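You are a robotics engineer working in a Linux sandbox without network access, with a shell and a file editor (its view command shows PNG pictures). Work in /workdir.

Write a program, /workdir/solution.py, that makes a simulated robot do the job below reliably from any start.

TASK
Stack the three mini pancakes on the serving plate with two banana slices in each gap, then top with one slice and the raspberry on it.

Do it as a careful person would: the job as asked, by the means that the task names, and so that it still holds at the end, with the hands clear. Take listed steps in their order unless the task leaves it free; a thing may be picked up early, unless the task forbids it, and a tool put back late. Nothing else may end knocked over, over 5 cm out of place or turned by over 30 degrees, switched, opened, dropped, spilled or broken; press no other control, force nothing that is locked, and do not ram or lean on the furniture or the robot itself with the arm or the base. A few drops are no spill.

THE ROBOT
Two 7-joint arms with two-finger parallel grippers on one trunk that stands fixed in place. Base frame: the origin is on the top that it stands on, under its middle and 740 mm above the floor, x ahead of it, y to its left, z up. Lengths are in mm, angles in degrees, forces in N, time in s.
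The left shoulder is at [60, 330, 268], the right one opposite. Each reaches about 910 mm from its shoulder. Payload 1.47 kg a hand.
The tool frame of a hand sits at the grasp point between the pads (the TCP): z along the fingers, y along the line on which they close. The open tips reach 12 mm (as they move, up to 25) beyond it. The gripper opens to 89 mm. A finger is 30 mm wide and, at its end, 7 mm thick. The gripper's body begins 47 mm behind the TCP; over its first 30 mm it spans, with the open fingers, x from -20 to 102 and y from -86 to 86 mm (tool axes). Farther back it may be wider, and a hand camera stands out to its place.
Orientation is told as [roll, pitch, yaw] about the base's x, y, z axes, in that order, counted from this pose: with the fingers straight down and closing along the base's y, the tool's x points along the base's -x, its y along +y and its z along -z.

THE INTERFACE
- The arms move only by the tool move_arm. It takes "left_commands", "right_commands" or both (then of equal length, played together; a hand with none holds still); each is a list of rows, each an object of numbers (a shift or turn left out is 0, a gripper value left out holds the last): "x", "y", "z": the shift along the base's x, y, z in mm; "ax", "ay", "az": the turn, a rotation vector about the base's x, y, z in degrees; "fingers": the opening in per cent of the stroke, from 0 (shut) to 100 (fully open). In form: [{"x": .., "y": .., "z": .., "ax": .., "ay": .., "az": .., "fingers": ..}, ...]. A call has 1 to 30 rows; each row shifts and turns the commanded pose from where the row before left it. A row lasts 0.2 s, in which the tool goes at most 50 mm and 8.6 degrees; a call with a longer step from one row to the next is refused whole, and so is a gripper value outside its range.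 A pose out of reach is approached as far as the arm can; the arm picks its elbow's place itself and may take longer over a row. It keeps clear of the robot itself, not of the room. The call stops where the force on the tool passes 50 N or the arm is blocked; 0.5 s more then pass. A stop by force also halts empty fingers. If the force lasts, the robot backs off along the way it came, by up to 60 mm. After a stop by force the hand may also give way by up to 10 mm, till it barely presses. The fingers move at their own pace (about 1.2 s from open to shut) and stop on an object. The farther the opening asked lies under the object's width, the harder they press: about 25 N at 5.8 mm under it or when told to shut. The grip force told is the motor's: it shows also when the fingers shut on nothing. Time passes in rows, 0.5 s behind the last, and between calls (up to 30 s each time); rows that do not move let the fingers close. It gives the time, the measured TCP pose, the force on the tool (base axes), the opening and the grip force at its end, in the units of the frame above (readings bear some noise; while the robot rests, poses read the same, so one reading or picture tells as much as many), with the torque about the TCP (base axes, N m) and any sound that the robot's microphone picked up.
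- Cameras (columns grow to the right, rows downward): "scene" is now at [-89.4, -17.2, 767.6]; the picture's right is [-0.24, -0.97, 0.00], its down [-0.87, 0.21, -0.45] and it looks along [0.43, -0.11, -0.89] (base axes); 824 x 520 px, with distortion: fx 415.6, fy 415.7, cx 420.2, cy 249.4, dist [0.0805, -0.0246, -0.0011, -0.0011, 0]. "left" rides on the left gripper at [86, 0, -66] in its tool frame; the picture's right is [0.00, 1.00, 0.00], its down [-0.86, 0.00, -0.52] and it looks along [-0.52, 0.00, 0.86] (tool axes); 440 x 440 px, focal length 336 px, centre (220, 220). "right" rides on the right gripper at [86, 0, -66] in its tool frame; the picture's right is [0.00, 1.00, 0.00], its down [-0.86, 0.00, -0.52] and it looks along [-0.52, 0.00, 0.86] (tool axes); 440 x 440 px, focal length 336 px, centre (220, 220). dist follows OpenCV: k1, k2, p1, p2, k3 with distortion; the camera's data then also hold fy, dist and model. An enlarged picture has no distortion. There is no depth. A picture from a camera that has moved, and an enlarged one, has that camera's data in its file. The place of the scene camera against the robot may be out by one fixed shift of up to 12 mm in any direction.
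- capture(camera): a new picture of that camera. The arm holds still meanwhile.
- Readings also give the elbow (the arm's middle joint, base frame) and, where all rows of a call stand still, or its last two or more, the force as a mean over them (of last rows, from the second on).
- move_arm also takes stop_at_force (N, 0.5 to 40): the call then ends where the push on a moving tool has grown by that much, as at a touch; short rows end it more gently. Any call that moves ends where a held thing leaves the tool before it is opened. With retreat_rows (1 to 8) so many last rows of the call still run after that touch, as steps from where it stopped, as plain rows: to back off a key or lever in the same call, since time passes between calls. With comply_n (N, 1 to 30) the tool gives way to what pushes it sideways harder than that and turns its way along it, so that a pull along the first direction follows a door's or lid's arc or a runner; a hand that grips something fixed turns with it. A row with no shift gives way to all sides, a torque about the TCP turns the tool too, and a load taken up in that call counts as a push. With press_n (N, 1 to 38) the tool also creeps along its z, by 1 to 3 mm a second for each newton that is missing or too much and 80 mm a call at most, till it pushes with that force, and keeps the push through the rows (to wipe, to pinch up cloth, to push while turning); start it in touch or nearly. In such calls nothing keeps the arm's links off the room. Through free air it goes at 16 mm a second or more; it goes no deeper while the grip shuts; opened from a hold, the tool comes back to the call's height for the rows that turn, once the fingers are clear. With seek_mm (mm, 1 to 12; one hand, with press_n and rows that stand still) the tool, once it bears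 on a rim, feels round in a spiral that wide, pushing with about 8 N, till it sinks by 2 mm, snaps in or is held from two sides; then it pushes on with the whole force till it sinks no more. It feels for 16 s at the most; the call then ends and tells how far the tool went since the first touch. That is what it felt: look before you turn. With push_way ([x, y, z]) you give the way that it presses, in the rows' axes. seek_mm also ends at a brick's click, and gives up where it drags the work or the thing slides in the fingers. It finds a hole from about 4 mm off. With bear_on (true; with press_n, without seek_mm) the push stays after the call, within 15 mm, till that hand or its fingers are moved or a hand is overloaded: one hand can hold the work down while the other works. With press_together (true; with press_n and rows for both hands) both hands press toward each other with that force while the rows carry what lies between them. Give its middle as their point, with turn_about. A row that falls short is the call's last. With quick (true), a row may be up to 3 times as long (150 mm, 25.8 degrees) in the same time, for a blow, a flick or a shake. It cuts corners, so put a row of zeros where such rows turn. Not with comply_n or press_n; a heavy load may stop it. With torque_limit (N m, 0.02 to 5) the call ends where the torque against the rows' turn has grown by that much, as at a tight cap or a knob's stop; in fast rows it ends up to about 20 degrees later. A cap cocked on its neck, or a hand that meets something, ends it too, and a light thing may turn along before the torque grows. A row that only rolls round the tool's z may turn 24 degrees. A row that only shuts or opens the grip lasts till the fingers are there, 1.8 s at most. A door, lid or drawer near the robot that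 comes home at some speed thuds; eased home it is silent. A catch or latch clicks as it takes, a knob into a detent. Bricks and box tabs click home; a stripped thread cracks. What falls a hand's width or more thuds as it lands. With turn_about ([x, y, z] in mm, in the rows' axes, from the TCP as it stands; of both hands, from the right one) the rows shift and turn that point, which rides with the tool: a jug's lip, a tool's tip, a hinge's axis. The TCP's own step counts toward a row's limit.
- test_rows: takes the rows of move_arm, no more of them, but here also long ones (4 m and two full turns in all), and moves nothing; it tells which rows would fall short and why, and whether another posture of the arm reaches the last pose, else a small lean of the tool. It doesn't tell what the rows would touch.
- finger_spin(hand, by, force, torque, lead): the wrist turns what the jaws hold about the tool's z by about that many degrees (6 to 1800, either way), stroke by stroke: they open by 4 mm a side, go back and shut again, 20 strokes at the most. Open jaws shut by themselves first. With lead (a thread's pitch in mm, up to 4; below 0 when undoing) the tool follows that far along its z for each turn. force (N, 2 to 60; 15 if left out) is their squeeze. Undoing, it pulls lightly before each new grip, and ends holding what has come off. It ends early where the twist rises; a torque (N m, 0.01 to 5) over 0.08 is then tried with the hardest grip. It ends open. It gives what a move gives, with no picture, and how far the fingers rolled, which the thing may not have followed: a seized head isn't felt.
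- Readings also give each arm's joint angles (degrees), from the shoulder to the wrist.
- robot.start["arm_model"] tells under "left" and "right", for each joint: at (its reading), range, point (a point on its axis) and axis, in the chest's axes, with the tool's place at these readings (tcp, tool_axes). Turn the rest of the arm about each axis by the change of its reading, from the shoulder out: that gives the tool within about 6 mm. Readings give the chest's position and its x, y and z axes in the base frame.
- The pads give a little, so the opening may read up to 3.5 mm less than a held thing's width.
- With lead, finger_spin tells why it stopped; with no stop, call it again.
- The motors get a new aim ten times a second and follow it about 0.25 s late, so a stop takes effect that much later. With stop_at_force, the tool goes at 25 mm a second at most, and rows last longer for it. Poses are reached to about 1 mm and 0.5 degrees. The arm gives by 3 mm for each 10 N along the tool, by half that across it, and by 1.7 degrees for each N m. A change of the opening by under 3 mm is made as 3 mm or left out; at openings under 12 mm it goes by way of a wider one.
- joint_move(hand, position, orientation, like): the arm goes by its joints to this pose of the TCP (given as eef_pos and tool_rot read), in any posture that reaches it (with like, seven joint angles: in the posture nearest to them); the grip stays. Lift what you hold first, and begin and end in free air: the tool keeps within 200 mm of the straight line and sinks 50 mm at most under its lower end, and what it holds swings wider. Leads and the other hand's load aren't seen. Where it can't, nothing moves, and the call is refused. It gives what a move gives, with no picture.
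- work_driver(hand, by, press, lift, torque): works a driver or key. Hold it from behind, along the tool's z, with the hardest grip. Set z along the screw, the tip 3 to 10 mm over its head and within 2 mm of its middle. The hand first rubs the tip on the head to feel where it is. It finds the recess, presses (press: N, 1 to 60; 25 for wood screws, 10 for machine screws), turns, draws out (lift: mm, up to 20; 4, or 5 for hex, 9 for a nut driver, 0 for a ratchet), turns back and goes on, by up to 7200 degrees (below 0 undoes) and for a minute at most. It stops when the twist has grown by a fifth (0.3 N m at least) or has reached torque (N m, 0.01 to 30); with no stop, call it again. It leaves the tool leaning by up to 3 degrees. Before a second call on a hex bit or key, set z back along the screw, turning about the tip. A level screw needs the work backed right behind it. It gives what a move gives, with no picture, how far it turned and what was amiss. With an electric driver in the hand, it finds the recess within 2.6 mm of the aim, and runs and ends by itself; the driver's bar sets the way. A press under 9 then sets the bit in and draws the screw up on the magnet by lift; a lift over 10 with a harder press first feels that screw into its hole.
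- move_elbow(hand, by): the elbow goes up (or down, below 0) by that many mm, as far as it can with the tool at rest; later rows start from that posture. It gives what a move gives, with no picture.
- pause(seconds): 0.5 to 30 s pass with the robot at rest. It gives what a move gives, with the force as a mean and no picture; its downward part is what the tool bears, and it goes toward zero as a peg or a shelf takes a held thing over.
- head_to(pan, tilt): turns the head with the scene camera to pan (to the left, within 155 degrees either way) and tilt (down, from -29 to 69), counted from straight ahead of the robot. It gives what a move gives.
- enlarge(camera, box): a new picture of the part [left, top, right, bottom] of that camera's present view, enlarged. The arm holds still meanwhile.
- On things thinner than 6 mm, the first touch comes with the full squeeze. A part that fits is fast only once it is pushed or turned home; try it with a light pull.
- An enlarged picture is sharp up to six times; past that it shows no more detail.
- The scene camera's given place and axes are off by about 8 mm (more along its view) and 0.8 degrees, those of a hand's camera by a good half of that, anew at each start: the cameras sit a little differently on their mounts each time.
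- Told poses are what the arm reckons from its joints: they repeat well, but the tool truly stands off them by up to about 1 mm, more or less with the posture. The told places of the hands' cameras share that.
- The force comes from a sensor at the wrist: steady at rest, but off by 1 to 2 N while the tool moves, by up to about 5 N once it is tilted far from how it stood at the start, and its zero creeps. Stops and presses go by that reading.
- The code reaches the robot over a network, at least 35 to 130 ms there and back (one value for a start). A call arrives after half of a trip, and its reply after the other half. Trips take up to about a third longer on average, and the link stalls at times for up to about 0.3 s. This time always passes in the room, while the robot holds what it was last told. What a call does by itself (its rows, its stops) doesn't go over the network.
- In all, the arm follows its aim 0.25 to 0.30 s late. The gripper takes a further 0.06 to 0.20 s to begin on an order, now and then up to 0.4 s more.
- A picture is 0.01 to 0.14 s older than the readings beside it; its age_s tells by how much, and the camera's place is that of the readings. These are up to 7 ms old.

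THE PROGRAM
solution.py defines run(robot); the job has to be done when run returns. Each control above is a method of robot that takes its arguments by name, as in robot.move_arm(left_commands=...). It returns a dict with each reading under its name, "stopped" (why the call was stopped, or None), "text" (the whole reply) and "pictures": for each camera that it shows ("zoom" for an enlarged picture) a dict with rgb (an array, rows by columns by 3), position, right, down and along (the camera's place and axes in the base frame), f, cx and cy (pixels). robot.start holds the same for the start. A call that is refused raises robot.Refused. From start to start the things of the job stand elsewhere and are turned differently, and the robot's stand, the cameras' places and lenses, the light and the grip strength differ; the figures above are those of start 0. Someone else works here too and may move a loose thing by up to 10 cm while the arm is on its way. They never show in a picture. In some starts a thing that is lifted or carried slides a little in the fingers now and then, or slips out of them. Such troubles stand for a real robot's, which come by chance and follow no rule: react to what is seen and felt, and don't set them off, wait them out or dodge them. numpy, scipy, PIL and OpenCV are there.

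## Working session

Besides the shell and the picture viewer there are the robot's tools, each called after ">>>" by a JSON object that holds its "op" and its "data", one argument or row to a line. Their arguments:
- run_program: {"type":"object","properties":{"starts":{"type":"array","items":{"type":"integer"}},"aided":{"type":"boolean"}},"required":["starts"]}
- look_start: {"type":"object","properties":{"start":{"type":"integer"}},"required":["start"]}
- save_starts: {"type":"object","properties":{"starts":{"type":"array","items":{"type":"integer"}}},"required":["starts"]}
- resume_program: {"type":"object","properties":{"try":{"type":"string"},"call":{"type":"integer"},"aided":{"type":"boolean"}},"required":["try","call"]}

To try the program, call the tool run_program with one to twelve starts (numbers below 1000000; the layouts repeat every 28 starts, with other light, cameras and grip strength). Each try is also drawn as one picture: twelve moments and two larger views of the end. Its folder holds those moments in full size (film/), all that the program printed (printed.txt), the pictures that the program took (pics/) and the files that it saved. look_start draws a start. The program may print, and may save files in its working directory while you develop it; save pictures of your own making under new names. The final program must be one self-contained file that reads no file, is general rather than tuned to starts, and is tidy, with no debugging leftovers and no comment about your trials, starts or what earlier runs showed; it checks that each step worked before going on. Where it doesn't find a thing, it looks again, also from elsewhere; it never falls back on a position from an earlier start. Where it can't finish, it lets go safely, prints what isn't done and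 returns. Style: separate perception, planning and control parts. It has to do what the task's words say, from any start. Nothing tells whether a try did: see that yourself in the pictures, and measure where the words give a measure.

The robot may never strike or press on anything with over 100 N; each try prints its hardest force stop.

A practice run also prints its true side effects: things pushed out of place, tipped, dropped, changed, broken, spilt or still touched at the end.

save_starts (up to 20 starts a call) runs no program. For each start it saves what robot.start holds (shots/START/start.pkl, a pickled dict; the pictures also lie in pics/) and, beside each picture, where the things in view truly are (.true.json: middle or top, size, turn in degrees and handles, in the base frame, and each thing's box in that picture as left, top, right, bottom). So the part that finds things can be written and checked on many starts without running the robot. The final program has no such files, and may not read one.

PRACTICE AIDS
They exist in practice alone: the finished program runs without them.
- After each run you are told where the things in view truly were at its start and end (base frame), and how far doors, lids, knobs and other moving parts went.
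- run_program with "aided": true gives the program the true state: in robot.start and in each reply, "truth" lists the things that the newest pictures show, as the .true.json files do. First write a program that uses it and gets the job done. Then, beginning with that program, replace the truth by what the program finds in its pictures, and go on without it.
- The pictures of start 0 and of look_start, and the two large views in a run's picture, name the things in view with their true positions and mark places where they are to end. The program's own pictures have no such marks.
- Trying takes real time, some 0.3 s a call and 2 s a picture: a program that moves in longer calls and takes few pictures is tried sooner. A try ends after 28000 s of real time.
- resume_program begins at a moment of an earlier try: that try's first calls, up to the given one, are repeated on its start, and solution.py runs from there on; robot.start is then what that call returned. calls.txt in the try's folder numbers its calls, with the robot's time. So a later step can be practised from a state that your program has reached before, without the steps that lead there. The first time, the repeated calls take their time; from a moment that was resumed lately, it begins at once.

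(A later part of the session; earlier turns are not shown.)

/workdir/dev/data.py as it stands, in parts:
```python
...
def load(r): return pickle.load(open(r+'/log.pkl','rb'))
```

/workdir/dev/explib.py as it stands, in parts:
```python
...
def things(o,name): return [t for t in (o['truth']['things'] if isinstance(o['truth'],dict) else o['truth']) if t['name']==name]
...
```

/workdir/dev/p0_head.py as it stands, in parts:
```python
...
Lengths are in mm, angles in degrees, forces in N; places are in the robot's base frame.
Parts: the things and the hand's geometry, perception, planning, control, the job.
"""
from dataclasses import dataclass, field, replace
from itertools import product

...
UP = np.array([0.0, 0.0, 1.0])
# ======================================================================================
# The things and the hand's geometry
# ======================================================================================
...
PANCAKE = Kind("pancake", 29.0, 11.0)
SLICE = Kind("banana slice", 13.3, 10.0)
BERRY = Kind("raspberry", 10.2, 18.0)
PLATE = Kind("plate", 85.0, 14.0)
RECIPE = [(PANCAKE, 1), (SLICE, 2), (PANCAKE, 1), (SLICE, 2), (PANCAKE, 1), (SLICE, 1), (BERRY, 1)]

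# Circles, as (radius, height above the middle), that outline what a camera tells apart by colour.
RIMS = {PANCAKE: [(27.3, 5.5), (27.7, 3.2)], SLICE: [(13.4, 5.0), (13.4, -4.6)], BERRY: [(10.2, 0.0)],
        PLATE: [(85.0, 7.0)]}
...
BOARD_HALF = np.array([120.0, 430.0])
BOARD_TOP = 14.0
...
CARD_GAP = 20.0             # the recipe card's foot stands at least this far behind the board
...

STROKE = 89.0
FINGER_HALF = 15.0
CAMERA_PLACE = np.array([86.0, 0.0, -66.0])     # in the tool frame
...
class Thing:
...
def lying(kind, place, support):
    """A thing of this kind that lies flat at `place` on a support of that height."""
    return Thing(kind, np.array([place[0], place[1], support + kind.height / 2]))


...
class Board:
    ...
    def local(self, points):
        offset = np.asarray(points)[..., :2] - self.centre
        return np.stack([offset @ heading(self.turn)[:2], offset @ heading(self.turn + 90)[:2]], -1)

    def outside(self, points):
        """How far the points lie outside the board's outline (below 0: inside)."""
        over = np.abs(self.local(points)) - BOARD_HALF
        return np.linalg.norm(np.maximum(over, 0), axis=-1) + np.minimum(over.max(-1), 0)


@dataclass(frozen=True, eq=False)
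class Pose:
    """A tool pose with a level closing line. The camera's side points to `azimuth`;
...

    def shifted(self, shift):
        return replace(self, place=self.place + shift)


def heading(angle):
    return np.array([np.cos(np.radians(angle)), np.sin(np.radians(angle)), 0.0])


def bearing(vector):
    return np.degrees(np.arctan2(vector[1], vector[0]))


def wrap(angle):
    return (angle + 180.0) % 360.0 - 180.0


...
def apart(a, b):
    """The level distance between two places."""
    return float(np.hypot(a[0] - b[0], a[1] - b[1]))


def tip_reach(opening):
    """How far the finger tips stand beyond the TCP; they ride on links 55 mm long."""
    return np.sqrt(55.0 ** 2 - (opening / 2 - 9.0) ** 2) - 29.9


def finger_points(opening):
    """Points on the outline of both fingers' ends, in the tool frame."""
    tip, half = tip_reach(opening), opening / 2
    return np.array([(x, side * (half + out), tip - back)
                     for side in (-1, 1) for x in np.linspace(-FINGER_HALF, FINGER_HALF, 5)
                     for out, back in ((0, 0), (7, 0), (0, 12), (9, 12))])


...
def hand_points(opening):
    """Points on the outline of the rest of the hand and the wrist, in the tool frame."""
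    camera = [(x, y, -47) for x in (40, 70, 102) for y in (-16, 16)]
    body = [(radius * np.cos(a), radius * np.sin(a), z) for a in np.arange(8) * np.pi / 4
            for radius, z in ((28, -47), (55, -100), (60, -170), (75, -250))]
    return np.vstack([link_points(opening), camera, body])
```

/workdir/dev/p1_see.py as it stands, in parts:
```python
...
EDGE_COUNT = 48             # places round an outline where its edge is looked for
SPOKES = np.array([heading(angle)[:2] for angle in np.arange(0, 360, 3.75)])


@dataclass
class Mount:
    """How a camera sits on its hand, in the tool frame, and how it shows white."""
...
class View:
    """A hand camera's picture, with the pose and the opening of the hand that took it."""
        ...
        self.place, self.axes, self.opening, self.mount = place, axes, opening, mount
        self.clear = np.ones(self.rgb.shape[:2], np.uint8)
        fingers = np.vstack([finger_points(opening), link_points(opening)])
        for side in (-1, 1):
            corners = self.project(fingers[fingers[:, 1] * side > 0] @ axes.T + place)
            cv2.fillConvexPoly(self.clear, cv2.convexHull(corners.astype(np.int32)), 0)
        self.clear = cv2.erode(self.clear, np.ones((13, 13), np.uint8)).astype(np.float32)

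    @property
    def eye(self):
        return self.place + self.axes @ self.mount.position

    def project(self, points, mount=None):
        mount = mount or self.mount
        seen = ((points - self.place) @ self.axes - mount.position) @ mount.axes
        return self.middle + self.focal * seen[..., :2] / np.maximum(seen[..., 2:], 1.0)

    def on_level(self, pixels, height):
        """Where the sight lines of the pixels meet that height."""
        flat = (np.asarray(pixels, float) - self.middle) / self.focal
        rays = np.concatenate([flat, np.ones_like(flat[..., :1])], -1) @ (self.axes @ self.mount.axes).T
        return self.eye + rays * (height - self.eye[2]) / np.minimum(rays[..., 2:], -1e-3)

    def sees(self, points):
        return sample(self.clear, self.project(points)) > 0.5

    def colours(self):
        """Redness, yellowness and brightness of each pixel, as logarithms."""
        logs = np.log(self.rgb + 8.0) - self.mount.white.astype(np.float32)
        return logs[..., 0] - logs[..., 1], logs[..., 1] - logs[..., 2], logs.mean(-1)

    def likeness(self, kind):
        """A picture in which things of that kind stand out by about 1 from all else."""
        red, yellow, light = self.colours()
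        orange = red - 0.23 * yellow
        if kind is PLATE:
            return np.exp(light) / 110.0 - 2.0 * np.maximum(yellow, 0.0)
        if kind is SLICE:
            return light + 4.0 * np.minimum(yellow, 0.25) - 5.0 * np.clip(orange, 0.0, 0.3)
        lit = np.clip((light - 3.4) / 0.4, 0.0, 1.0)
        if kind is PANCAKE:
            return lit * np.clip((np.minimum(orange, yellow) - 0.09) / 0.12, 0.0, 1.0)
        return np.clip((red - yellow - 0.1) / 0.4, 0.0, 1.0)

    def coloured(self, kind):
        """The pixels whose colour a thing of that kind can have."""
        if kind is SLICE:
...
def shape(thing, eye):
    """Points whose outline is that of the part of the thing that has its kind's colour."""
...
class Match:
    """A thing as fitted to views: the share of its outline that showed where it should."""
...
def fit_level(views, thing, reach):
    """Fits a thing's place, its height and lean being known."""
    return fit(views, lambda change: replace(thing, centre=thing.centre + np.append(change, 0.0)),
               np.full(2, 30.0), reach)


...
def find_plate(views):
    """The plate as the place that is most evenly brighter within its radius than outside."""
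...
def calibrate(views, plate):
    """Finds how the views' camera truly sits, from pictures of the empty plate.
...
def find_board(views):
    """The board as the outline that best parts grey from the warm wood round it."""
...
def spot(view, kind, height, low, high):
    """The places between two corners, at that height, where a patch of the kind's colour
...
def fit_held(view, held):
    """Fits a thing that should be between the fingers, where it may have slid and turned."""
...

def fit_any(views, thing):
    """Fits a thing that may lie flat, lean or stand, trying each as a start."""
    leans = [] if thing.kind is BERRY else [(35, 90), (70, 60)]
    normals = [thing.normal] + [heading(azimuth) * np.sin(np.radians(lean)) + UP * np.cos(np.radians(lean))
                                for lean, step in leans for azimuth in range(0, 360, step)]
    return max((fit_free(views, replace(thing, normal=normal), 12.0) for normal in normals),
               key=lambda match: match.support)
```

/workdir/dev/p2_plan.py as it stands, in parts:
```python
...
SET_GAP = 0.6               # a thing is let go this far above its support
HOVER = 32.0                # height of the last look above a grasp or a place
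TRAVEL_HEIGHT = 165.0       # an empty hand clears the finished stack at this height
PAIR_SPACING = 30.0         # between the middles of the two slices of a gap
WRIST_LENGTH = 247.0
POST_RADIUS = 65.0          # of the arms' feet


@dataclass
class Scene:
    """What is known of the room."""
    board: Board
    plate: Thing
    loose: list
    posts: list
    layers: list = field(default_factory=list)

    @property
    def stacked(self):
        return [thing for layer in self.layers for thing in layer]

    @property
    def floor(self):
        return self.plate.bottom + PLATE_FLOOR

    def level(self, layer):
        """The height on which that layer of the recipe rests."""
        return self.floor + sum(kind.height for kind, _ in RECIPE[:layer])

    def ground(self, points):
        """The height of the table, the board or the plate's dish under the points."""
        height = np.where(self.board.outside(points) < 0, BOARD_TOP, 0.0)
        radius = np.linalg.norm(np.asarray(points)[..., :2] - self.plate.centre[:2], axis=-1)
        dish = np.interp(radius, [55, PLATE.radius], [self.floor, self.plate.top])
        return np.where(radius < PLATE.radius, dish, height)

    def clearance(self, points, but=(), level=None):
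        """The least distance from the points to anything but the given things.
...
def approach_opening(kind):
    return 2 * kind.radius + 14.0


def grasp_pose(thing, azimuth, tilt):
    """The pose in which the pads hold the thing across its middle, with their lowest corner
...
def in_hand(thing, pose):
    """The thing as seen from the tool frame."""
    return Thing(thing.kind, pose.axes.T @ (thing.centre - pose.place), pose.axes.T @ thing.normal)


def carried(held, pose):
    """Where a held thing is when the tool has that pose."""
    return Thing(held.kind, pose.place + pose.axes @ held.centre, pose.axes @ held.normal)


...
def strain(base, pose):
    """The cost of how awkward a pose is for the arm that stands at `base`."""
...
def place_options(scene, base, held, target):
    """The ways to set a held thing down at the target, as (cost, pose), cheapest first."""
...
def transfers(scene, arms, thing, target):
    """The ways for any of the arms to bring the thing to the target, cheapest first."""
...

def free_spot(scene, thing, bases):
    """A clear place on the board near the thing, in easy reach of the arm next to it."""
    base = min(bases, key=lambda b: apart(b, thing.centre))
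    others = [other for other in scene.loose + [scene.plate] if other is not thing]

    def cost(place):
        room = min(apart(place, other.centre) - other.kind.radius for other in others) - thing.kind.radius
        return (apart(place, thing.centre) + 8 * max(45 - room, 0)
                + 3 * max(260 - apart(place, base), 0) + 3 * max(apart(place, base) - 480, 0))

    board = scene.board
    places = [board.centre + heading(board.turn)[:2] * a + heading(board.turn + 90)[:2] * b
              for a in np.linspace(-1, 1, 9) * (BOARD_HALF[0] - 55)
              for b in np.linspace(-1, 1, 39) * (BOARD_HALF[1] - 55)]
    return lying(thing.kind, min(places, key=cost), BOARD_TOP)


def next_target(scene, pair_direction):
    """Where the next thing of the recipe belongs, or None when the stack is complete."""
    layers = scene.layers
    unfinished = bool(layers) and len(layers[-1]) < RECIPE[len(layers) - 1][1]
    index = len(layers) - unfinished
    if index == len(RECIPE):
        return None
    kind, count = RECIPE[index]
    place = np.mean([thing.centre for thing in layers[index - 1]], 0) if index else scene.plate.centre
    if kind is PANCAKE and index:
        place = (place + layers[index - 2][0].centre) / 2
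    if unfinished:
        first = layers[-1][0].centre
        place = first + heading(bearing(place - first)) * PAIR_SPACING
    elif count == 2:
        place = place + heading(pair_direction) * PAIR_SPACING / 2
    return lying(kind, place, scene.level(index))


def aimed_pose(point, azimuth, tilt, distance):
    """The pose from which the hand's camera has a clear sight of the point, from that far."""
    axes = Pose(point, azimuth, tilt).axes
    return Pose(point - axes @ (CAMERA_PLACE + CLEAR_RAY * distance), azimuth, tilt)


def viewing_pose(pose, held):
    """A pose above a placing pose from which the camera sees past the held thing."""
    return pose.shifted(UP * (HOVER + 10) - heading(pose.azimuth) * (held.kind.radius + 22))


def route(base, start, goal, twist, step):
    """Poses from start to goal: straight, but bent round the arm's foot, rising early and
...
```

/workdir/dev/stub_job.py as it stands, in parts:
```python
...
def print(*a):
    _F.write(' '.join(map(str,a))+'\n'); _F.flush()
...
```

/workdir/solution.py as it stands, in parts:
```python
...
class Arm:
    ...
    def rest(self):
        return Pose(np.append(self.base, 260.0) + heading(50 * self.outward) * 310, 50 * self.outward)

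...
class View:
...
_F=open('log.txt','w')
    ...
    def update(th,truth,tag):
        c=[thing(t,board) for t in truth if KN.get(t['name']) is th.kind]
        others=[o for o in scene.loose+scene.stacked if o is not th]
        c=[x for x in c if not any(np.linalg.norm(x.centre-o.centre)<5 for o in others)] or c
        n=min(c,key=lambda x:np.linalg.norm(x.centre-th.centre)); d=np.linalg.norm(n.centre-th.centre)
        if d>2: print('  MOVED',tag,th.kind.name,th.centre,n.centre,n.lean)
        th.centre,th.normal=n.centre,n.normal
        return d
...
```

```bash
cd /workdir && python3 - <<'E'
import glob,pickle,numpy as np
for n in range(28):
    s=pickle.load(open(f'/workdir/shots/{n}/start.pkl','rb'))
    print(n,np.round(s['left_eef_pos']),np.round(s['left_tool_rot']),np.round(s['right_eef_pos']),np.round(s['right_tool_rot']),np.round(s['left_joint angles'])[[0,2,6]],np.round(s['right_joint angles'])[[0,2,6]])
E
```

```text
0 [456. -74. 262.] [0. 0. 0.] [  68. -730.  314.] [0. 0. 0.] [  41.    6. -133.] [-80.  -8.  93.]
1 [390. -39. 336.] [0. 0. 0.] [ 363. -466.  330.] [0. 0. 0.] [  44.    4. -132.] [-55.  23. 143.]
2 [385. -71. 319.] [0. 0. 0.] [  68. -730.  343.] [0. 0. 0.] [  46.    6. -128.] [-79.  -8.  93.]
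3 [457. -71. 257.] [0. 0. 0.] [  68. -730.  338.] [0. 0. 0.] [  33.   14. -132.] [-88.  -1.  91.]
4 [388. -51. 291.] [0. 0. 0.] [  68. -730.  280.] [0. 0. 0.] [  45.    4. -130.] [-88.  -1.  91.]
5 [462. -35. 231.] [0. 0. 0.] [ 347. -478.  329.] [0. 0. 0.] [  34.    9. -136.] [-54.  20. 141.]
6 [461. -36. 230.] [0. 0. 0.] [ 447. -454.  302.] [ 0. -0.  0.] [  34.    9. -136.] [-69.  44. 149.]
7 [462.  32. 334.] [ 0. -0.  0.] [ 102. -728.  287.] [0. 0. 0.] [  27.   10. -143.] [-82.  -2.  96.]
8 [385. -70. 350.] [0. 0. 0.] [  68. -731.  360.] [0. 0. 0.] [  45.    6. -128.] [-88.  -1.  91.]
9 [514.  -3. 294.] [0. 0. 0.] [  68. -730.  253.] [ 0.  0. -0.] [  19.   21. -140.] [-88.  -1.  92.]
10 [389. -44. 325.] [0. 0. 0.] [ 421. -481.  313.] [ 0.  0. -0.] [  43.    6. -131.] [-65.  35. 146.]
11 [463.  -9. 352.] [0. 0. 0.] [  68. -730.  300.] [-0.  0.  0.] [  31.   10. -139.] [-88.  -0.  91.]
12 [432. 367. 251.] [0. 0. 0.] [498. -12. 271.] [ 0.  0. -0.] [  59.  -54. -160.] [  17.   22. -140.]
13 [463. -10. 355.] [0. 0. 0.] [ 324. -433.  360.] [0. 0. 0.] [  28.   14. -138.] [-52.  20. 144.]
14 [462. -18. 282.] [0. 0. 0.] [ 401. -500.  305.] [0. 0. 0.] [  25.   18. -137.] [-63.  30. 143.]
15 [463.   4. 251.] [ 0. -0.  0.] [ 371. -427.  303.] [ 0. -0.  0.] [  25.   15. -139.] [-50.  25. 148.]
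16 [390. -30. 331.] [0. 0. 0.] [  69. -730.  295.] [0. 0. 0.] [  42.    5. -132.] [-88.  -1.  91.]
17 [387. -62. 281.] [0. 0. 0.] [  68. -731.  282.] [-0.  0.  0.] [  44.    6. -129.] [-80.  -8.  93.]
18 [463.  -0. 294.] [0. 0. 0.] [  69. -730.  288.] [-0.  0. -0.] [  30.   10. -140.] [-88.  -0.  92.]
19 [513. -20. 278.] [0. 0. 0.] [  68. -730.  300.] [0. 0. 0.] [  20.   23. -137.] [-88.  -1.  91.]
20 [463. -11. 342.] [0. 0. 0.] [  68. -730.  274.] [0. 0. 0.] [  26.   17. -138.] [-89.   1.  91.]
21 [459. -60. 231.] [0. 0. 0.] [ 187. -710.  294.] [0. 0. 0.] [  36.   10. -134.] [-71.  -1. 109.]
22 [463.  -7. 291.] [0. 0. 0.] [ 444. -461.  283.] [0. 0. 0.] [  30.   11. -139.] [-64.  40. 150.]
23 [392. 397. 308.] [0. 0. 0.] [463. -14. 302.] [0. 0. 0.] [-41.  23. 157.] [  27.   12. -141.]
24 [462. -18. 348.] [ 0.  0. -0.] [ 369. -396.  337.] [0. 0. 0.] [  31.   11. -138.] [-49.  26. 151.]
25 [462. -11. 271.] [0. 0. 0.] [  68. -730.  322.] [0. 0. 0.] [  30.   11. -138.] [-85.  -3.  92.]
26 [463. -18. 280.] [0. 0. 0.] [  69. -731.  294.] [0. 0. 0.] [  34.    7. -138.] [-80.  -8.  93.]
27 [456. -79. 275.] [0. 0. 0.] [  68. -731.  340.] [0. 0. 0.] [  42.    5. -133.] [-88.  -1.  91.]
```

```bash
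cd /workdir && python3 - <<'E'
import glob,json,numpy as np,pickle
def loc(c,b):
    a=np.radians(b['yaw']+90); a=(a+np.pi/2)%np.pi-np.pi/2; o=np.array(c[:2])-b['centre'][:2]
    return np.array([o@[np.cos(a),np.sin(a)],o@[-np.sin(a),np.cos(a)]]).round(), round(np.degrees(a),1)
for n in range(28):
    T={}
    for f in glob.glob(f'/workdir/shots/{n}/**/*.true.json',recursive=True):
        j=json.load(open(f)); j=j if isinstance(j,list) else j.get('things',j)
        for t in j: T[(t['name'],*t['centre'])]=t
    for r in glob.glob(f'/workdir/runs/0[12][09]_start{n}/log.pkl'):
        try:
            for l in pickle.load(open(r,'rb'))[:6]:
                for t in l['truth']: T[(t['name'],*t['centre'])]=t
        except Exception as e: pass
    b=[t for t in T.values() if t['name']=='plating board'][0]
    c=[t for t in T.values() if t['name']=='recipe card']
    out=[(t['name'][:3],*loc(t['centre'],b)[0].tolist()) for t in T.values() if t['name'] in('mini pancake','banana slice','raspberry') and (np.abs(loc(t['centre'],b)[0])>[105,415]).any()]
    print(n,len(T),loc(b['centre'],b)[1],'card',[(loc(t['centre'],b)[0].tolist(),t['size'],t.get('yaw')) for t in c],out)
E
```

```text
0 12 0.0 card [([254.0, 60.0], [420.0, 193.0, 265.0], -91.0)] [('min', -40.0, 437.0)]
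1 12 2.0 card [([245.0, -11.0], [420.0, 193.0, 265.0], -90.0)] [('ban', 62.0, -424.0)]
2 12 0.0 card [([242.0, 3.0], [420.0, 193.0, 265.0], -91.0)] [('ban', -2.0, -440.0)]
3 12 0.0 card [([240.0, -37.0], [420.0, 193.0, 265.0], -92.0)] [('ban', -34.0, -438.0), ('ban', 46.0, -422.0)]
4 10 1.0 card [([257.0, -81.0], [420.0, 193.0, 265.0], -89.0)] [('ban', 87.0, -421.0)]
5 12 -1.0 card [([252.0, 41.0], [420.0, 193.0, 265.0], -90.0)] [('min', 5.0, 440.0)]
6 10 0.0 card [([238.0, 20.0], [420.0, 193.0, 265.0], -91.0)] [('ban', 107.0, -286.0)]
7 12 0.0 card [([259.0, 72.0], [420.0, 193.0, 265.0], -91.0)] [('min', -49.0, 439.0), ('ban', -6.0, -442.0)]
8 12 -2.0 card [([247.0, 8.0], [420.0, 193.0, 265.0], -90.0)] [('ban', -81.0, -420.0), ('ras', 37.0, -418.0)]
9 12 0.0 card [([248.0, 24.0], [420.0, 193.0, 265.0], -89.0)] [('ras', -26.0, -455.0)]
10 12 -1.0 card [([245.0, 30.0], [420.0, 193.0, 265.0], -91.0)] []
11 11 0.0 card [([260.0, -6.0], [420.0, 193.0, 265.0], -90.0)] [('ban', 15.0, -420.0)]
12 12 0.0 card [([254.0, 55.0], [420.0, 193.0, 265.0], -90.0)] [('ban', 14.0, -438.0), ('ras', 82.0, -418.0)]
13 12 2.0 card [([260.0, 64.0], [420.0, 193.0, 265.0], -91.0)] []
14 11 -1.0 card [([244.0, 55.0], [420.0, 193.0, 265.0], -89.0)] []
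15 12 1.0 card [([259.0, -12.0], [420.0, 193.0, 265.0], -89.0)] [('ras', -37.0, -453.0)]
16 11 1.0 card [([246.0, 8.0], [420.0, 193.0, 265.0], -90.0)] [('ras', -50.0, -452.0)]
17 10 2.0 card [([261.0, 44.0], [420.0, 193.0, 265.0], -90.0)] []
18 12 0.0 card [([247.0, -26.0], [420.0, 193.0, 265.0], -90.0)] [('ban', 2.0, -418.0), ('ban', 58.0, -443.0)]
19 12 1.0 card [([250.0, -83.0], [420.0, 193.0, 265.0], -92.0)] [('ras', -24.0, -421.0)]
20 11 -3.0 card [([254.0, 19.0], [420.0, 193.0, 265.0], -90.0)] [('min', -72.0, 420.0)]
21 12 0.0 card [([243.0, -4.0], [420.0, 193.0, 265.0], -90.0)] [('ban', 50.0, -417.0), ('ban', -65.0, -424.0)]
22 11 1.0 card [([261.0, 3.0], [420.0, 193.0, 265.0], -91.0)] []
23 12 -1.0 card [([255.0, -17.0], [420.0, 193.0, 265.0], -89.0)] []
24 12 -1.0 card [([247.0, 20.0], [420.0, 193.0, 265.0], -90.0)] [('ban', 106.0, -332.0)]
25 12 1.0 card [([253.0, -9.0], [420.0, 193.0, 265.0], -88.0)] [('min', 12.0, 422.0), ('ban', -18.0, -418.0), ('ras', -81.0, -429.0)]
26 12 1.0 card [([254.0, 53.0], [420.0, 193.0, 265.0], -91.0)] [('min', -11.0, 419.0)]
27 11 0.0 card [([261.0, 46.0], [420.0, 193.0, 265.0], -90.0)] [('ban', -50.0, -419.0), ('ras', 67.0, -420.0)]
```

```bash
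cd /workdir/dev && mkdir -p old && cp p0_head.py p1_see.py p2_plan.py p3_ctrl.py old/ && python3 - <<'E'
import re
p0=open('p0_head.py').read(); p1=open('p1_see.py').read(); p2=open('p2_plan.py').read()

# ---- the scene moves to the first part
a=p2.index('@dataclass\nclass Scene:'); b=p2.index('@dataclass\nclass Transfer:')
scene=p2[a:b]; p2=p2[:a]+p2[b:]
p2=p2.replace('POST_RADIUS = 65.0          # of the arms\' feet\n','')
p0=p0.replace('\nSTROKE = 89.0','POST_RADIUS = 65.0          # of the arms\' feet\n\nSTROKE = 89.0')
scene=scene.replace('''    loose: list
    posts: list
    layers: list = field(default_factory=list)
''','''    posts: list
    loose: list = field(default_factory=list)
    layers: list = field(default_factory=list)
    troubles: list = field(default_factory=list)    # places at which taking a thing went wrong
    wanted_free: list = field(default_factory=list)  # places at which a thing blocks its neighbour
''').replace('''    def ground(self, points):''','''    @property
    def next_layer(self):
        """The index of the layer to which the next thing belongs."""
        count = len(self.layers)
        return count - (count > 0 and len(self.layers[-1]) < RECIPE[count - 1][1])

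    def stack(self, thing):
        if self.next_layer == len(self.layers):
            self.layers.append([])
        self.layers[-1].append(thing)

    def missing(self, kind):
        """How many things of that kind the stack still lacks."""
        return (sum(count for other, count in RECIPE if other is kind)
                - sum(thing.kind is kind for thing in self.stacked))

    def trouble(self, thing):
        return sum(apart(place, thing.centre) < 10.0 for place in self.troubles)

    def on_plate(self, thing):
        return apart(thing.centre, self.plate.centre) < PLATE.radius

    def in_the_way(self, thing):
        return self.on_plate(thing) or any(apart(place, thing.centre) < 10.0 for place in self.wanted_free)

    def touching(self, thing, gap=0.0):
        """The other loose things whose outlines come that near to the thing's."""
        return [other for other in self.loose if other is not thing
                and apart(other.centre, thing.centre) < other.kind.radius + thing.kind.radius + gap]

    def ground(self, points):''')
p0=p0.replace('@dataclass(frozen=True, eq=False)\nclass Pose:',scene+'@dataclass(frozen=True, eq=False)\nclass Pose:')
p0=p0.replace("# The things and the hand's geometry","# The things, the room and the hand's geometry").replace("Parts: the things and the hand's geometry,","Parts: the things, the room and the hand's geometry,")
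p0=p0.replace('''    def shifted(self, shift):
        return replace(self, place=self.place + shift)
''','''    def shifted(self, shift):
        return replace(self, place=self.place + shift)

    def raised(self, height):
        """The same pose, but at least at that height."""
        return self.shifted(UP * max(height - self.place[2], 0.0))
''')

p1=p1.replace('''SPOKES =''','''SURE = 0.62                 # the support from which a match counts as seen
DOUBTFUL = 0.3              # and from which it is worth a closer look
SEARCH_MARGIN = 140.0       # things are looked for this far round the board
SPOKES =''',1)
p1+='''

def resting(view, scene, kind, pixel):
    """A thing of that kind as it would lie on whatever shows at that pixel."""
    for under in scene.stacked[::-1]:
        place = view.on_level(pixel, under.top + kind.height / 2)
        if apart(place, under.centre) < under.kind.radius:
            return lying(kind, place, under.top)
    support = float(scene.ground(view.on_level(pixel, BOARD_TOP + kind.height / 2)))
    return lying(kind, view.on_level(pixel, support + kind.height / 2), support)


def find_things(view, scene):
    """Matches for all that looks like food in the view, but for the stack and the recipe card."""
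    corners = view.on_level(2 * view.middle * list(product((0, 1), (0, 1))), BOARD_TOP)[:, :2]
    low = np.maximum(corners.min(0), scene.board.centre - BOARD_HALF - SEARCH_MARGIN)
    high = np.minimum(corners.max(0), scene.board.centre + BOARD_HALF + SEARCH_MARGIN)
    matches = []
    for kind in (PANCAKE, SLICE, BERRY) if np.all(low < high) else ():
        for pixel in map(view.project, spot(view, kind, BOARD_TOP + kind.height / 2, low, high)):
            thing = resting(view, scene, kind, pixel)
            stacked = any(apart(view.on_level(pixel, other.centre[2]), other.centre) < kind.radius
                          for other in scene.stacked if other.kind is kind)
            if not stacked and scene.board.local(thing.centre)[0] < BOARD_HALF[0] + CARD_GAP:
                matches.append(fit_level([view], thing, 6.0))
    return matches


def take_in(scene, views):
    """Brings the list of loose things up to date with what the views show from above."""
    known, scene.loose = scene.loose, []
    for thing in known:
        showing = [view for view in views if view.sees(shape(thing, view.eye)).all()]
        match = fit_level(showing, thing, 5.0) if showing else Match(thing, 1.0)
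        if match.support >= SURE:
            scene.loose.append(match.thing)

    def rank(match):
        before = any(other.kind is match.thing.kind and apart(other.centre, match.thing.centre) < 10.0
                     for other in known)
        return match.support + 0.3 * (before - scene.trouble(match.thing))

    for match in sorted((match for view in views for match in find_things(view, scene)), key=rank, reverse=True):
        kind = match.thing.kind
        alike = [thing for thing in scene.loose if thing.kind is kind]
        if (match.support >= (DOUBTFUL if len(alike) < scene.missing(kind) else 0.8)
                and all(apart(thing.centre, match.thing.centre) > 1.3 * kind.radius for thing in alike)):
            scene.loose.append(match.thing)


def lies_plainly(view, scene, thing):
    """Whether a view from above leaves no doubt that the thing lies flat on the board."""
    return (scene.board.outside(thing.centre) < -thing.kind.radius and not scene.touching(thing)
            and apart(thing.centre, scene.plate.centre) > PLATE.radius + thing.kind.radius
            and abs(thing.bottom - BOARD_TOP) < 0.5 and thing.lean == 0
            and fit_level([view], thing, 3.0).support >= 0.8)


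def locate(views, scene, thing):
    """Fits a thing whose height and lean are unknown; the first view shows it from above."""
    kind, pixel = thing.kind, views[0].project(thing.centre)
    supports = [0.0, BOARD_TOP]
    if scene.on_plate(thing):
        supports = [scene.level(layer) for layer in range(len(RECIPE))]
    supports += [other.top for other in scene.touching(thing)]
    guesses = [lying(kind, views[0].on_level(pixel, support + kind.height / 2), support) for support in supports]
    level = max((fit_level(views, guess, 8.0) for guess in guesses), key=lambda match: match.support)
    match = fit_any(views, level.thing)
    if match.thing.lean > 10.0:
        return match
    bottom = match.thing.centre[2] - kind.height / 2
    support = min(supports, key=lambda height: abs(height - bottom))
    return fit_level(views, lying(kind, match.thing.centre, support if abs(support - bottom) < 4.0 else bottom), 3.0)


def still_there(view, thing):
    """Whether a close view shows the thing where it is believed to be."""
    match = fit_level([view], thing, 8.0)
    return match.support >= 0.45 and apart(match.thing.centre, thing.centre) < 4.5


def follow_plate(scene, views):
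    """Finds the plate anew, and with it what it bears. Gives how far it has moved, or None."""
    match = fit_level(views, scene.plate, 12.0)
    if match.support < SURE:
        plate = find_plate(views)
        match = fit_level(views, plate, 4.0) if plate else match
    if match.support < SURE:
        return None
    shift = match.thing.centre - scene.plate.centre
    if np.linalg.norm(shift) > 3.0:
        for thing in [scene.plate] + scene.stacked:
            thing.centre = thing.centre + shift
    return float(np.linalg.norm(shift))


def review_stack(scene, views, expected):
    """Adds the expected thing to the stack if the views show it in its place, and takes off
    the list, from the top down, what they don't show in its place."""
    match = fit_level(views, expected, 12.0) if expected else None
    if match and match.support >= SURE:
        if apart(match.thing.centre, expected.centre) > STACK_TOLERANCE:
            scene.loose.append(match.thing)
            return
        scene.stack(match.thing)
    while scene.layers:
        layer = scene.layers.pop()
        matches = [fit_level(views, thing, 8.0) for thing in layer]
        kept = [match.thing for match, thing in zip(matches, layer)
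                if match.support >= SURE and apart(match.thing.centre, thing.centre) <= STACK_TOLERANCE]
        if kept:
            scene.layers.append(kept)
            return
'''
p0=p0.replace("\n# Circles, as","STACK_TOLERANCE = 5.5       # how far from its place a thing of the stack may lie\n\n# Circles, as")

p2=p2.replace('''PAIR_SPACING''','''CARRY_GAP = 20.0            # a held thing passes this far above all else
PAIR_SPACING''',1)
p2=p2.replace('''    layers = scene.layers
    unfinished = bool(layers) and len(layers[-1]) < RECIPE[len(layers) - 1][1]
    index = len(layers) - unfinished
''','''    layers, index = scene.layers, scene.next_layer
''').replace("    if unfinished:\n","    if index < len(layers):\n")
p2=p2.replace('''def aimed_pose(''','''def next_thing(scene, kind):
    """The loose thing to move next: first what is in the way, then one of that kind."""
    in_the_way = [thing for thing in scene.loose if scene.in_the_way(thing) and scene.trouble(thing) < 3]
    return min(in_the_way or [thing for thing in scene.loose if thing.kind is kind], default=None,
               key=lambda thing: (scene.trouble(thing), apart(thing.centre, scene.plate.centre)))


def aimed_pose(''')
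p2=p2.replace('''def viewing_pose(pose, held):
    """A pose above a placing pose from which the camera sees past the held thing."""
    return pose.shifted(UP * (HOVER + 10) - heading(pose.azimuth) * (held.kind.radius + 22))
''','''def view_options(scene, base, point, twist, tilt, distance):
    """Poses like the wished one for a look at the point, the best first. The scene may be unknown."""
    options = []
    for turn, lean in product((0, -45, 45, -90, 90), (0, -10, 10, 20, 30)):
        pose = aimed_pose(point, bearing(point[:2] - base) + twist + turn, tilt + lean, distance)
        cost = strain(base, pose) + abs(turn) / 30 + abs(lean) / 8
        hand = np.vstack([finger_points(STROKE), hand_points(STROKE)]) @ pose.axes.T + pose.place
        if np.isfinite(cost) and (scene is None or scene.clearance(hand) > 15.0):
            options.append((cost, pose))
    return [pose for _, pose in sorted(options, key=lambda option: option[0])]


def viewing_pose(pose, held, height=0.0):
    """A pose above a placing pose, at least at that height, from which the camera sees past the held thing."""
    return pose.shifted(UP * (HOVER + 10) - heading(pose.azimuth) * (held.kind.radius + 22)).raised(height)


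def over_the_top(start, goal):
    """The poses by which an empty hand gets from start to goal above all things."""
    return [start.raised(TRAVEL_HEIGHT), goal.raised(TRAVEL_HEIGHT), goal]


def skimming(scene, poses, held):
    """The same way, but at heights at which the held thing just clears all things."""
    places = np.array([pose.place for pose in poses])
    hang = max(max(pose.place[2] - carried(held, pose).bottom for pose in poses), tip_reach(held.kind.width))
    tops = [np.full(len(poses), BOARD_TOP + BERRY.height)]
    for thing in [scene.plate] + scene.loose + scene.stacked:
        off = np.linalg.norm(places[:, :2] - thing.centre[:2], axis=1) - thing.kind.radius
        tops.append(thing.top - np.maximum(off - 55.0, 0.0))
    ramps = [end[2] - np.linalg.norm(places[:, :2] - end[:2], axis=1) for end in places[[0, -1]]]
    heights = np.max([np.max(tops, 0) + CARRY_GAP + hang] + ramps, 0)
    return [pose.shifted(UP * (height - pose.place[2])) for pose, height in zip(poses, heights)]
''')
open('p0_head.py','w').write(p0); open('p1_see.py','w').write(p1); open('p2_plan.py','w').write(p2)
E
cat > p3_ctrl.py <<'E'


# ======================================================================================
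# Control
# ======================================================================================

# For each kind: the step by which the fingers close, and the grip force that holds it.
GRIPS = {PANCAKE: (0.8, 0.6), SLICE: (0.4, 0.18), BERRY: (0.4, 0.18)}
FELT_FORCE = 0.15           # a mean grip force above this is more than noise
HARD_FORCE = 3.0            # a grip force above this is let off at once
TOUCH_FORCE = 2.5
REST_POSTURE = [-50.0, -20.0, 0.0, 135.0, 0.0, 65.0, 0.0]
TOOL_AT_ZERO = np.diag([-1.0, 1.0, -1.0])


class Setback(Exception):
    """A step didn't work out; the job looks again and goes on."""


class Arm:
    """One arm with its gripper and its camera."""

    def __init__(self, robot, side):
        self.robot, self.side, self.reading = robot, side, robot.start
        model, picture = robot.start["arm_model"][side], robot.start["pictures"][side]
        self.base = np.array(model["point"][0][:2], float)
        self.roll_sign = np.sign(model["axis"][-1][2])
        self.outward = np.sign(self.base[1])
        self.rest = Pose(np.append(self.base, 260.0) + heading(50 * self.outward) * 310, 50 * self.outward)
        self.mount = Mount(self.axes.T @ (picture["position"] - self.pose.place),
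                           self.axes.T @ np.column_stack([picture[name] for name in ("right", "down", "along")]))
        self.held = None

    def call(self, control, **arguments):
        try:
            return getattr(self.robot, control)(**arguments)
        except self.robot.Refused as refusal:
            raise Setback(f"{control} was refused ({refusal})") from refusal

    def read(self, name):
        return self.reading[f"{self.side}_{name}"]

    @property
    def axes(self):
        return Rotation.from_euler("xyz", self.read("tool_rot"), degrees=True).as_matrix() @ TOOL_AT_ZERO

    @property
    def pose(self):
        axes = self.axes
        return Pose(np.array(self.read("eef_pos"), float), bearing(axes[:, 1]) + 90,
                    np.degrees(np.arctan2(-axes[2, 0], -axes[2, 2])))

    @property
    def twist(self):
        """The hand's turn against the arm, on the side to which the last joint is wound."""
        wound = self.roll_sign * self.read("joint angles")[-1]
        return wound + wrap(self.pose.azimuth - bearing(self.pose.place[:2] - self.base) - wound)

    @property
    def swivel(self):
        """How far the upper arm is turned out of its plain posture."""
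        return abs(self.read("joint angles")[2])

    def rows(self, poses):
        rows, place, axes = [], self.pose.place, self.axes
        for pose in poses:
            turn = np.degrees(Rotation.from_matrix(pose.axes @ axes.T).as_rotvec())
            rows.append(dict(zip(("x", "y", "z", "ax", "ay", "az"), map(float, (*(pose.place - place), *turn)))))
            place, axes = pose.place, pose.axes
        return rows

    def send(self, rows, **options):
        """Plays the rows; gives the reason why they were stopped, or None."""
        for first in range(0, len(rows), 30):
            self.reading = self.call("move_arm", **{f"{self.side}_commands": rows[first:first + 30]}, **options)
            if self.reading["stopped"]:
                return self.reading["stopped"]
        return None

    def legs(self, goals, step):
        """The poses that lead to each of the goals from the one before."""
        start, twist = self.pose, self.twist
        for goal in goals:
            yield route(self.base, start, goal, twist, step)
            start, twist = goal, wrap(goal.azimuth - bearing(goal.place[:2] - self.base))

    def path(self, goals, step):
        return [pose for leg in self.legs(goals, step) for pose in leg]

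    def reaches(self, goals):
        """Whether the arm could go through these poses from where it is."""
        per_leg = min(5, 30 // len(goals))
        poses = [pose for leg in self.legs(goals, 50.0) for pose in leg[::-int(np.ceil(len(leg) / per_leg))][::-1]]
        return "fall short" not in self.call("test_rows", **{f"{self.side}_commands": self.rows(poses)})["text"]

    def move(self, *goals, step=45.0, opening=None):
        """Goes through the poses in free air; the fingers take the opening once the first is reached."""
        legs = list(self.legs(goals, step))
        rows = self.rows([pose for leg in legs for pose in leg])
        if opening is not None:
            rows[len(legs[0]) - 1].update(finger_row(opening))
        stopped = self.send(rows)
        miss = np.linalg.norm(self.pose.place - goals[-1].place)
        if stopped or miss > 6.0:
            raise Setback(f"the {self.side} arm didn't arrive ({stopped or f'{miss:.0f} mm short'})")

    def settle(self, goal):
        """Goes to a pose nearby, and corrects what is left."""
        for _ in range(3):
            self.move(goal, step=15.0)
            if np.linalg.norm(self.pose.place - goal.place) < 0.6:
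                break

    def lower(self, goal):
        """Goes slowly to the pose, as far as it can without pressing; gives the way left."""
        unloaded = np.array(self.read("force"))
        for _ in range(4):
            self.send(self.rows(self.path([goal], 2.0)), stop_at_force=TOUCH_FORCE)
            left = float(np.linalg.norm(self.pose.place - goal.place))
            if left < 2.0 or np.linalg.norm(self.read("force") - unloaded) > TOUCH_FORCE / 2:
                break
        return left

    def withdraw(self):
        """Draws the hand back and up from the far side of the table, and parks it."""
        self.move(self.pose.shifted([min(330.0 - self.pose.place[0], 0.0), 0.0, 0.0]).raised(300.0))
        self.park()

    def park(self):
        """Goes to the rest pose beside the board, and takes a plain posture there."""
        if np.linalg.norm(self.pose.place - self.rest.place) > 10.0:
            self.move(*over_the_top(self.pose, self.rest), opening=STROKE)
        if self.swivel > 30.0:
            self.reading = self.call("joint_move", hand=self.side, position=list(self.read("eef_pos")),
                                     orientation=list(self.read("tool_rot")), like=REST_POSTURE)

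    def open(self, opening):
        self.held = None
        for _ in range(3):
            if not self.send([finger_row(opening), {}, {}]):
                break

    def grip_force(self, count):
        """The mean of so many readings of the grip force."""
        forces = []
        for _ in range(count):
            self.send([{}])
            forces.append(self.read("finger_force"))
        return float(np.mean(forces))

    def feel(self, opening):
        """Closes to that opening; gives the mean grip force, or None if the fingers didn't stay there."""
        forces = []
        for row in (finger_row(opening), {}, {}):
            stopped = self.send([row])
            forces.append(self.read("finger_force"))
            if stopped or forces[-1] > HARD_FORCE or abs(self.read("opening") - opening) > 1.5:
                return None
        force = float(np.mean(forces))
        return self.grip_force(4) if FELT_FORCE <= force < 2 * FELT_FORCE else force

    def grip(self, kind):
        """Closes a little farther each time, till the thing is just felt; tells whether it was."""
        step, holding_force = GRIPS[kind]
        opening = kind.width + 0.7
        for _ in range(12):
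            force = self.feel(opening)
            if force is not None and force >= holding_force:
                return True
            if force is not None:
                opening -= step
            elif self.read("finger_force") > HARD_FORCE:
                opening += step
            self.send([finger_row(opening + 4.5)])
        return False

    def look(self):
        picture = self.call("capture", camera=self.side)["pictures"][self.side]
        return View(picture, self.pose.place, self.axes, self.read("opening"), self.mount)


def finger_row(opening):
    return {"fingers": 100.0 * float(np.clip(opening / STROKE, 0.0, 1.0))}
E
cat > p4_job.py <<'E'


# ======================================================================================
# The job
# ======================================================================================

# Sweeps over the table, as (x, the y's on the arm's side, z, turn of the camera to the outside, tilt).
SWEEPS = [(320, (60, 250, 440), 320, 0, -15), (310, (-20, 160, 350, 560), 280, 35, -5),
          (340, (30, 200, 400, 600), 300, -30, 0)]
# Looks at one point, as (the hand's twist against the arm, its tilt, the camera's distance).
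CALIBRATION_LOOKS = [(0, -15, 330), (-80, -5, 250), (-30, 15, 250), (0, -15, 190), (80, -5, 250), (40, 0, 190)]
TOP_LOOK = (0, -15, 220)
SIDE_LOOKS = [(-60, 5, 180), (60, 5, 180)]
PLATE_VIEW_HEIGHT = 140.0   # from here on, the plate's rim shows round a held thing
MOST_STEPS = 90


class Job:
    """Builds the stack one thing at a time, and looks at the result of each step."""

    def __init__(self, robot):
        self.arms = [Arm(robot, side) for side in ("left", "right")]
        self.arm = self.arms[0]
        self.scene = None
        self.sweeps = cycle(SWEEPS)
        self.pair_direction = 0.0
        self.stack_checked = True
        self.expected = None

    @property
    def target(self):
        return next_target(self.scene, self.pair_direction)

    def run(self):
        for _ in range(MOST_STEPS):
            try:
                if self.scene is None:
                    self.prepare()
                elif self.arm.held:
                    self.set_aside()
                elif not self.stack_checked:
                    self.inspect()
                elif self.target:
                    self.advance()
                else:
                    break
            except Setback as setback:
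                print(f"Looking again: {setback}.")

    def finish(self):
        """Lets go, clears the hands and tells how far the job is."""
        for action in [self.let_go] + [arm.park for arm in self.arms]:
            try:
                action()
            except Setback as setback:
                print(f"While clearing the hands: {setback}.")
        if self.scene is None:
            print("Not done: the board and the plate weren't found, and nothing is stacked.")
        elif self.target:
            lacking = ", ".join(f"{self.scene.missing(kind)} x {kind.name}" for kind in (PANCAKE, SLICE, BERRY))
            print(f"Not done: the stack still lacks {lacking}.")
        else:
            print("Done: the stack is complete.")

    # ---- looking

    def use(self, arm):
        """Makes room for the arm, and straightens it if it has wound itself up."""
        for other in self.arms:
            if other is not arm or other.swivel > 60.0:
                other.park()
        self.arm = arm

    def sweep(self):
        """Views of the whole table, each time from other places; as a list for each arm."""
        x, ys, z, turn, tilt = next(self.sweeps)
        views = {}
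        for arm in self.arms:
            self.use(arm)
            poses = [Pose(np.array([x, y * arm.outward, z], float), turn * arm.outward, tilt) for y in ys]
            views[arm] = [view for view in (self.look_from([pose]) for pose in poses) if view]
        return views

    def look_from(self, poses):
        """A view from the first of the poses that the arm reaches, if any."""
        for pose in poses:
            way = over_the_top(self.arm.pose, pose)
            if self.arm.reaches(way):
                self.arm.move(*way, opening=STROKE)
                return self.arm.look()
        return None

    def look_at(self, point, looks):
        views = [self.look_from(view_options(self.scene, self.arm.base, point, *look)[:10]) for look in looks]
        if not any(views):
            raise Setback(f"the {self.arm.side} hand gets no view of the place")
        return [view for view in views if view]

    def prepare(self):
        """Finds the plate, sets both cameras right by it, and finds the board and the food."""
        for arm in self.arms:
            arm.withdraw()
        swept = self.sweep()
        views = sum(swept.values(), [])
        plate = find_plate(views)
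        if plate is None:
            raise Setback("the plate isn't in view")
        for arm in self.arms[::-1]:
            self.use(arm)
            mount, match = calibrate(self.look_at(plate.centre + UP * PLATE.height / 2, CALIBRATION_LOOKS), plate)
            if match.support < 0.75:
                raise Setback(f"the {arm.side} camera's views of the plate don't agree")
            arm.mount, plate = mount, match.thing
            for view in swept[arm]:
                view.mount = mount
        board = find_board(views)
        if board is None:
            raise Setback("the board isn't in view")
        self.scene = Scene(board, plate, [arm.base for arm in self.arms])
        take_in(self.scene, views)
        self.pair_direction = pair_direction(self.scene)

    def search(self, kind):
        """Looks over the whole table for a thing of that kind."""
        take_in(self.scene, sum(self.sweep().values(), []))
        if next_thing(self.scene, kind) is None:
            self.stack_checked = False
            raise Setback(f"no {kind.name} is in view")

    def examine(self, thing):
        """Looks at a thing from close by. Gives it as it truly lies, or what lies on it, and a view from above."""
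        scene = self.scene
        for _ in range(3):
            aim = thing.centre
            views = self.look_at(aim, [TOP_LOOK])
            take_in(scene, views)
            near = [other for other in scene.loose if other.kind is thing.kind and apart(other.centre, aim) < 120.0]
            if not near:
                raise Setback(f"the {thing.kind.name} is no longer there")
            thing = min(near, key=lambda other: apart(other.centre, aim))
            if apart(thing.centre, aim) < 35.0:
                break
        if lies_plainly(views[0], scene, thing):
            return thing, views[0]
        views += self.look_at(thing.centre, SIDE_LOOKS)
        heap = [thing] + scene.touching(thing, -4.0)
        found = [match.thing for match in (locate(views, scene, other) for other in heap) if match.support >= 0.55]
        scene.loose = [other for other in scene.loose if other not in heap] + found
        if not found:
            raise Setback(f"what looked like a {thing.kind.name} doesn't from close by")
        return max(found, key=lambda other: other.centre[2]), views[0]

    def inspect(self):
        """Looks at the plate and the stack, and at what lies round them."""
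        scene = self.scene
        for _ in range(3):
            aim = (self.target if self.target else scene.stacked[-1]).centre
            views = self.look_at(aim, [TOP_LOOK])
            moved = follow_plate(scene, views)
            if moved is None:
                moved = follow_plate(scene, sum(self.sweep().values(), []))
            if moved is None:
                raise Setback("the plate isn't in view")
            if moved < 10.0:
                break
        views += self.look_at(aim, SIDE_LOOKS[:1])
        review_stack(scene, views, self.target if self.expected else None)
        take_in(scene, views[:1])
        self.stack_checked, self.expected = True, False

    # ---- moving things

    def advance(self):
        """Brings the next thing onto the stack. What leans or is in the way is laid on a free place instead."""
        scene, target = self.scene, self.target
        if next_thing(scene, target.kind) is None:
            self.search(target.kind)
        thing = next_thing(scene, target.kind)
        try:
            self.use(best_arm(scene, self.arms, thing, target))
            thing, view = self.examine(thing)
            ready = thing.kind is target.kind and thing.lean == 0 and not scene.on_plate(thing)
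            transfer = ready and self.plan(thing, target)
            self.take(transfer or self.plan_aside(thing), thing, view)
        except Setback:
            scene.troubles.append(thing.centre)
            raise
        if transfer:
            self.stack()

    def plan(self, thing, target):
        """A way to bring the thing to the target that an arm reaches; after trouble, another one."""
        options = transfers(self.scene, self.arms, thing, target)
        skipped = 5 * self.scene.trouble(thing) % max(len(options), 1)
        for transfer in options[skipped:] + options[:skipped]:
            self.use(transfer.arm)
            above = viewing_pose(transfer.place, in_hand(thing, transfer.pick))
            if self.arm.reaches(over_the_top(self.arm.pose, transfer.pick)
                                + [transfer.pick.shifted(UP * LIFT), above, transfer.place]):
                return transfer
        return None

    def plan_aside(self, thing):
        transfer = self.plan(thing, free_spot(self.scene, thing, self.scene.posts))
        if transfer is None:
            self.scene.wanted_free += [other.centre for other in self.scene.touching(thing, 25.0)]
            raise Setback(f"the hand can't get at the {thing.kind.name}")
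        return transfer

    def take(self, transfer, thing, top_view):
        arm, scene, opening = self.arm, self.scene, approach_opening(thing.kind)
        arm.move(*over_the_top(arm.pose, transfer.pick.shifted(UP * HOVER)), opening=opening)
        view = arm.look()
        if not still_there(view, thing):
            raise Setback(f"the {thing.kind.name} isn't where it was")
        thing.centre = fit_level([top_view, view], thing, 4.0).thing.centre
        pick = grasp_pose(thing, transfer.pick.azimuth, transfer.pick.tilt)
        arm.settle(pick.shifted(UP * (thing.top - thing.bottom + 6.0)))
        if arm.lower(pick) > 2.5:
            raise Setback(f"the fingers met something beside the {thing.kind.name}")
        if not still_there(arm.look(), thing):
            raise Setback(f"the {thing.kind.name} isn't between the fingers")
        if not arm.grip(thing.kind):
            arm.open(opening)
            raise Setback(f"the fingers don't feel the {thing.kind.name}")
        arm.held = in_hand(thing, arm.pose)
        scene.loose.remove(thing)
        self.stack_checked = False
        self.carry(lambda: [pick.shifted(UP * LIFT)], 15.0)

    def carry(self, way, step):
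        """Moves the held thing along `way()`, and makes sure that it is still held. Gives the view there."""
        for _ in range(3):
            try:
                self.arm.move(*way(), step=step)
            except Setback:
                self.check_hold()
            else:
                return self.check_hold()
        raise Setback(f"the {self.arm.side} arm doesn't get on")

    def check_hold(self):
        arm = self.arm
        view, kind = arm.look(), arm.held.kind
        if fit_held(view, arm.held).support < 0.55 and arm.grip_force(4) < FELT_FORCE:
            below = lying(kind, arm.pose.place, BOARD_TOP)
            arm.open(approach_opening(kind))
            self.scene.loose.append(below)
            take_in(self.scene, self.look_at(below.centre, [TOP_LOOK]))
            raise Setback(f"the {kind.name} isn't in the hand")
        return view

    def bring(self, target, height=0.0):
        """Carries the held thing to where the camera sees the target. Gives the placing pose and the view."""
        arm = self.arm
        for _, place in place_options(self.scene, arm.base, arm.held, target)[:12]:
            above = viewing_pose(place, arm.held, height)
            if arm.reaches([above, place]):
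                return place, self.carry(
                    lambda: skimming(self.scene, [arm.pose] + arm.path([above], 25.0), arm.held), 35.0)
        raise Setback(f"the hand can't get the {arm.held.kind.name} to its place")

    def set_down(self, place):
        arm = self.arm
        self.carry(lambda: [place.shifted(UP * (HOVER + 10))], 20.0)
        arm.settle(place.shifted(UP * 14.0))
        arm.lower(place)
        arm.open(arm.held.kind.width + 8.0)
        arm.move(place.shifted(UP * (HOVER + 10)), step=20.0)

    def stack(self):
        """Sets the held thing onto the stack, once the camera shows that where it should be."""
        scene, arm = self.scene, self.arm
        self.expected = True
        for _ in range(3):
            place, view = self.bring(self.target, 0.0 if scene.layers else PLATE_VIEW_HEIGHT)
            if not sits_as_taken(view, arm.held):
                raise Setback(f"the {arm.held.kind.name} has slid in the fingers")
            if any(still_there(view, thing) for thing in scene.stacked[-3:] or [scene.plate]):
                return self.set_down(place)
            _, view = self.bring(self.target, PLATE_VIEW_HEIGHT + 100.0)
            if (follow_plate(scene, [view]) or 0.0) <= 3.0:
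                break
        raise Setback("the stack isn't as it was")

    def set_aside(self):
        """Lays the held thing flat on a free place of the board."""
        arm = self.arm
        self.expected = False
        target = free_spot(self.scene, carried(arm.held, arm.pose), [arm.base])
        try:
            self.set_down(self.bring(target)[0])
            self.scene.loose.append(target)
        finally:
            self.let_go()

    def let_go(self):
        """Lowers what the hand still holds till it touches something, and opens."""
        arm = self.arm
        if arm.held:
            thing = carried(arm.held, arm.pose)
            arm.lower(arm.pose.shifted(UP * (float(self.scene.ground(thing.centre)) + SET_GAP - thing.bottom)))
            arm.open(approach_opening(thing.kind))


def run(robot):
    job = Job(robot)
    try:
        job.run()
    finally:
        job.finish()
E
python3 - <<'E'
p0=open('p0_head.py').read().replace('from itertools import product','from itertools import cycle, product'); open('p0_head.py','w').write(p0)
p1=open('p1_see.py').read()
p1=p1.replace('''def fit_any(views, thing):''','''def sits_as_taken(view, held):
    """Whether the held thing has neither slid nor turned by much."""
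    match = fit_held(view, held)
    seen = Thing(held.kind, view.axes.T @ (match.thing.centre - view.place), view.axes.T @ match.thing.normal)
    return (match.support >= 0.55 and np.linalg.norm(seen.centre - held.centre) < (5.5 if held.kind is BERRY else 4.0)
            and (held.kind is BERRY or seen.normal @ held.normal > np.cos(np.radians(12.0))))


def fit_any(views, thing):''')
open('p1_see.py','w').write(p1)
p2=open('p2_plan.py').read()
p2=p2.replace('TRAVEL_HEIGHT =','LIFT = 40.0                 # a thing is lifted this far before it is looked at\nTRAVEL_HEIGHT =',1)
p2=p2.replace('''def free_spot(''','''def best_arm(scene, arms, thing, target):
    """The arm that is likely to move the thing: that of the best way to the target, else the nearest."""
    options = transfers(scene, arms, thing, target) if thing.kind is target.kind else []
    return options[0].arm if options else min(arms, key=lambda arm: apart(arm.base, thing.centre))


def free_spot(''')
p2=p2.replace('''def next_target(scene, pair_direction):''','''def pair_direction(scene):
    """The line for a gap's two slices that lets the arm nearest to the slices set them side by side."""
    slices = [thing.centre for thing in scene.loose if thing.kind is SLICE] or [scene.plate.centre]
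    base = min(scene.posts, key=lambda post: apart(post, np.mean(slices, 0)))
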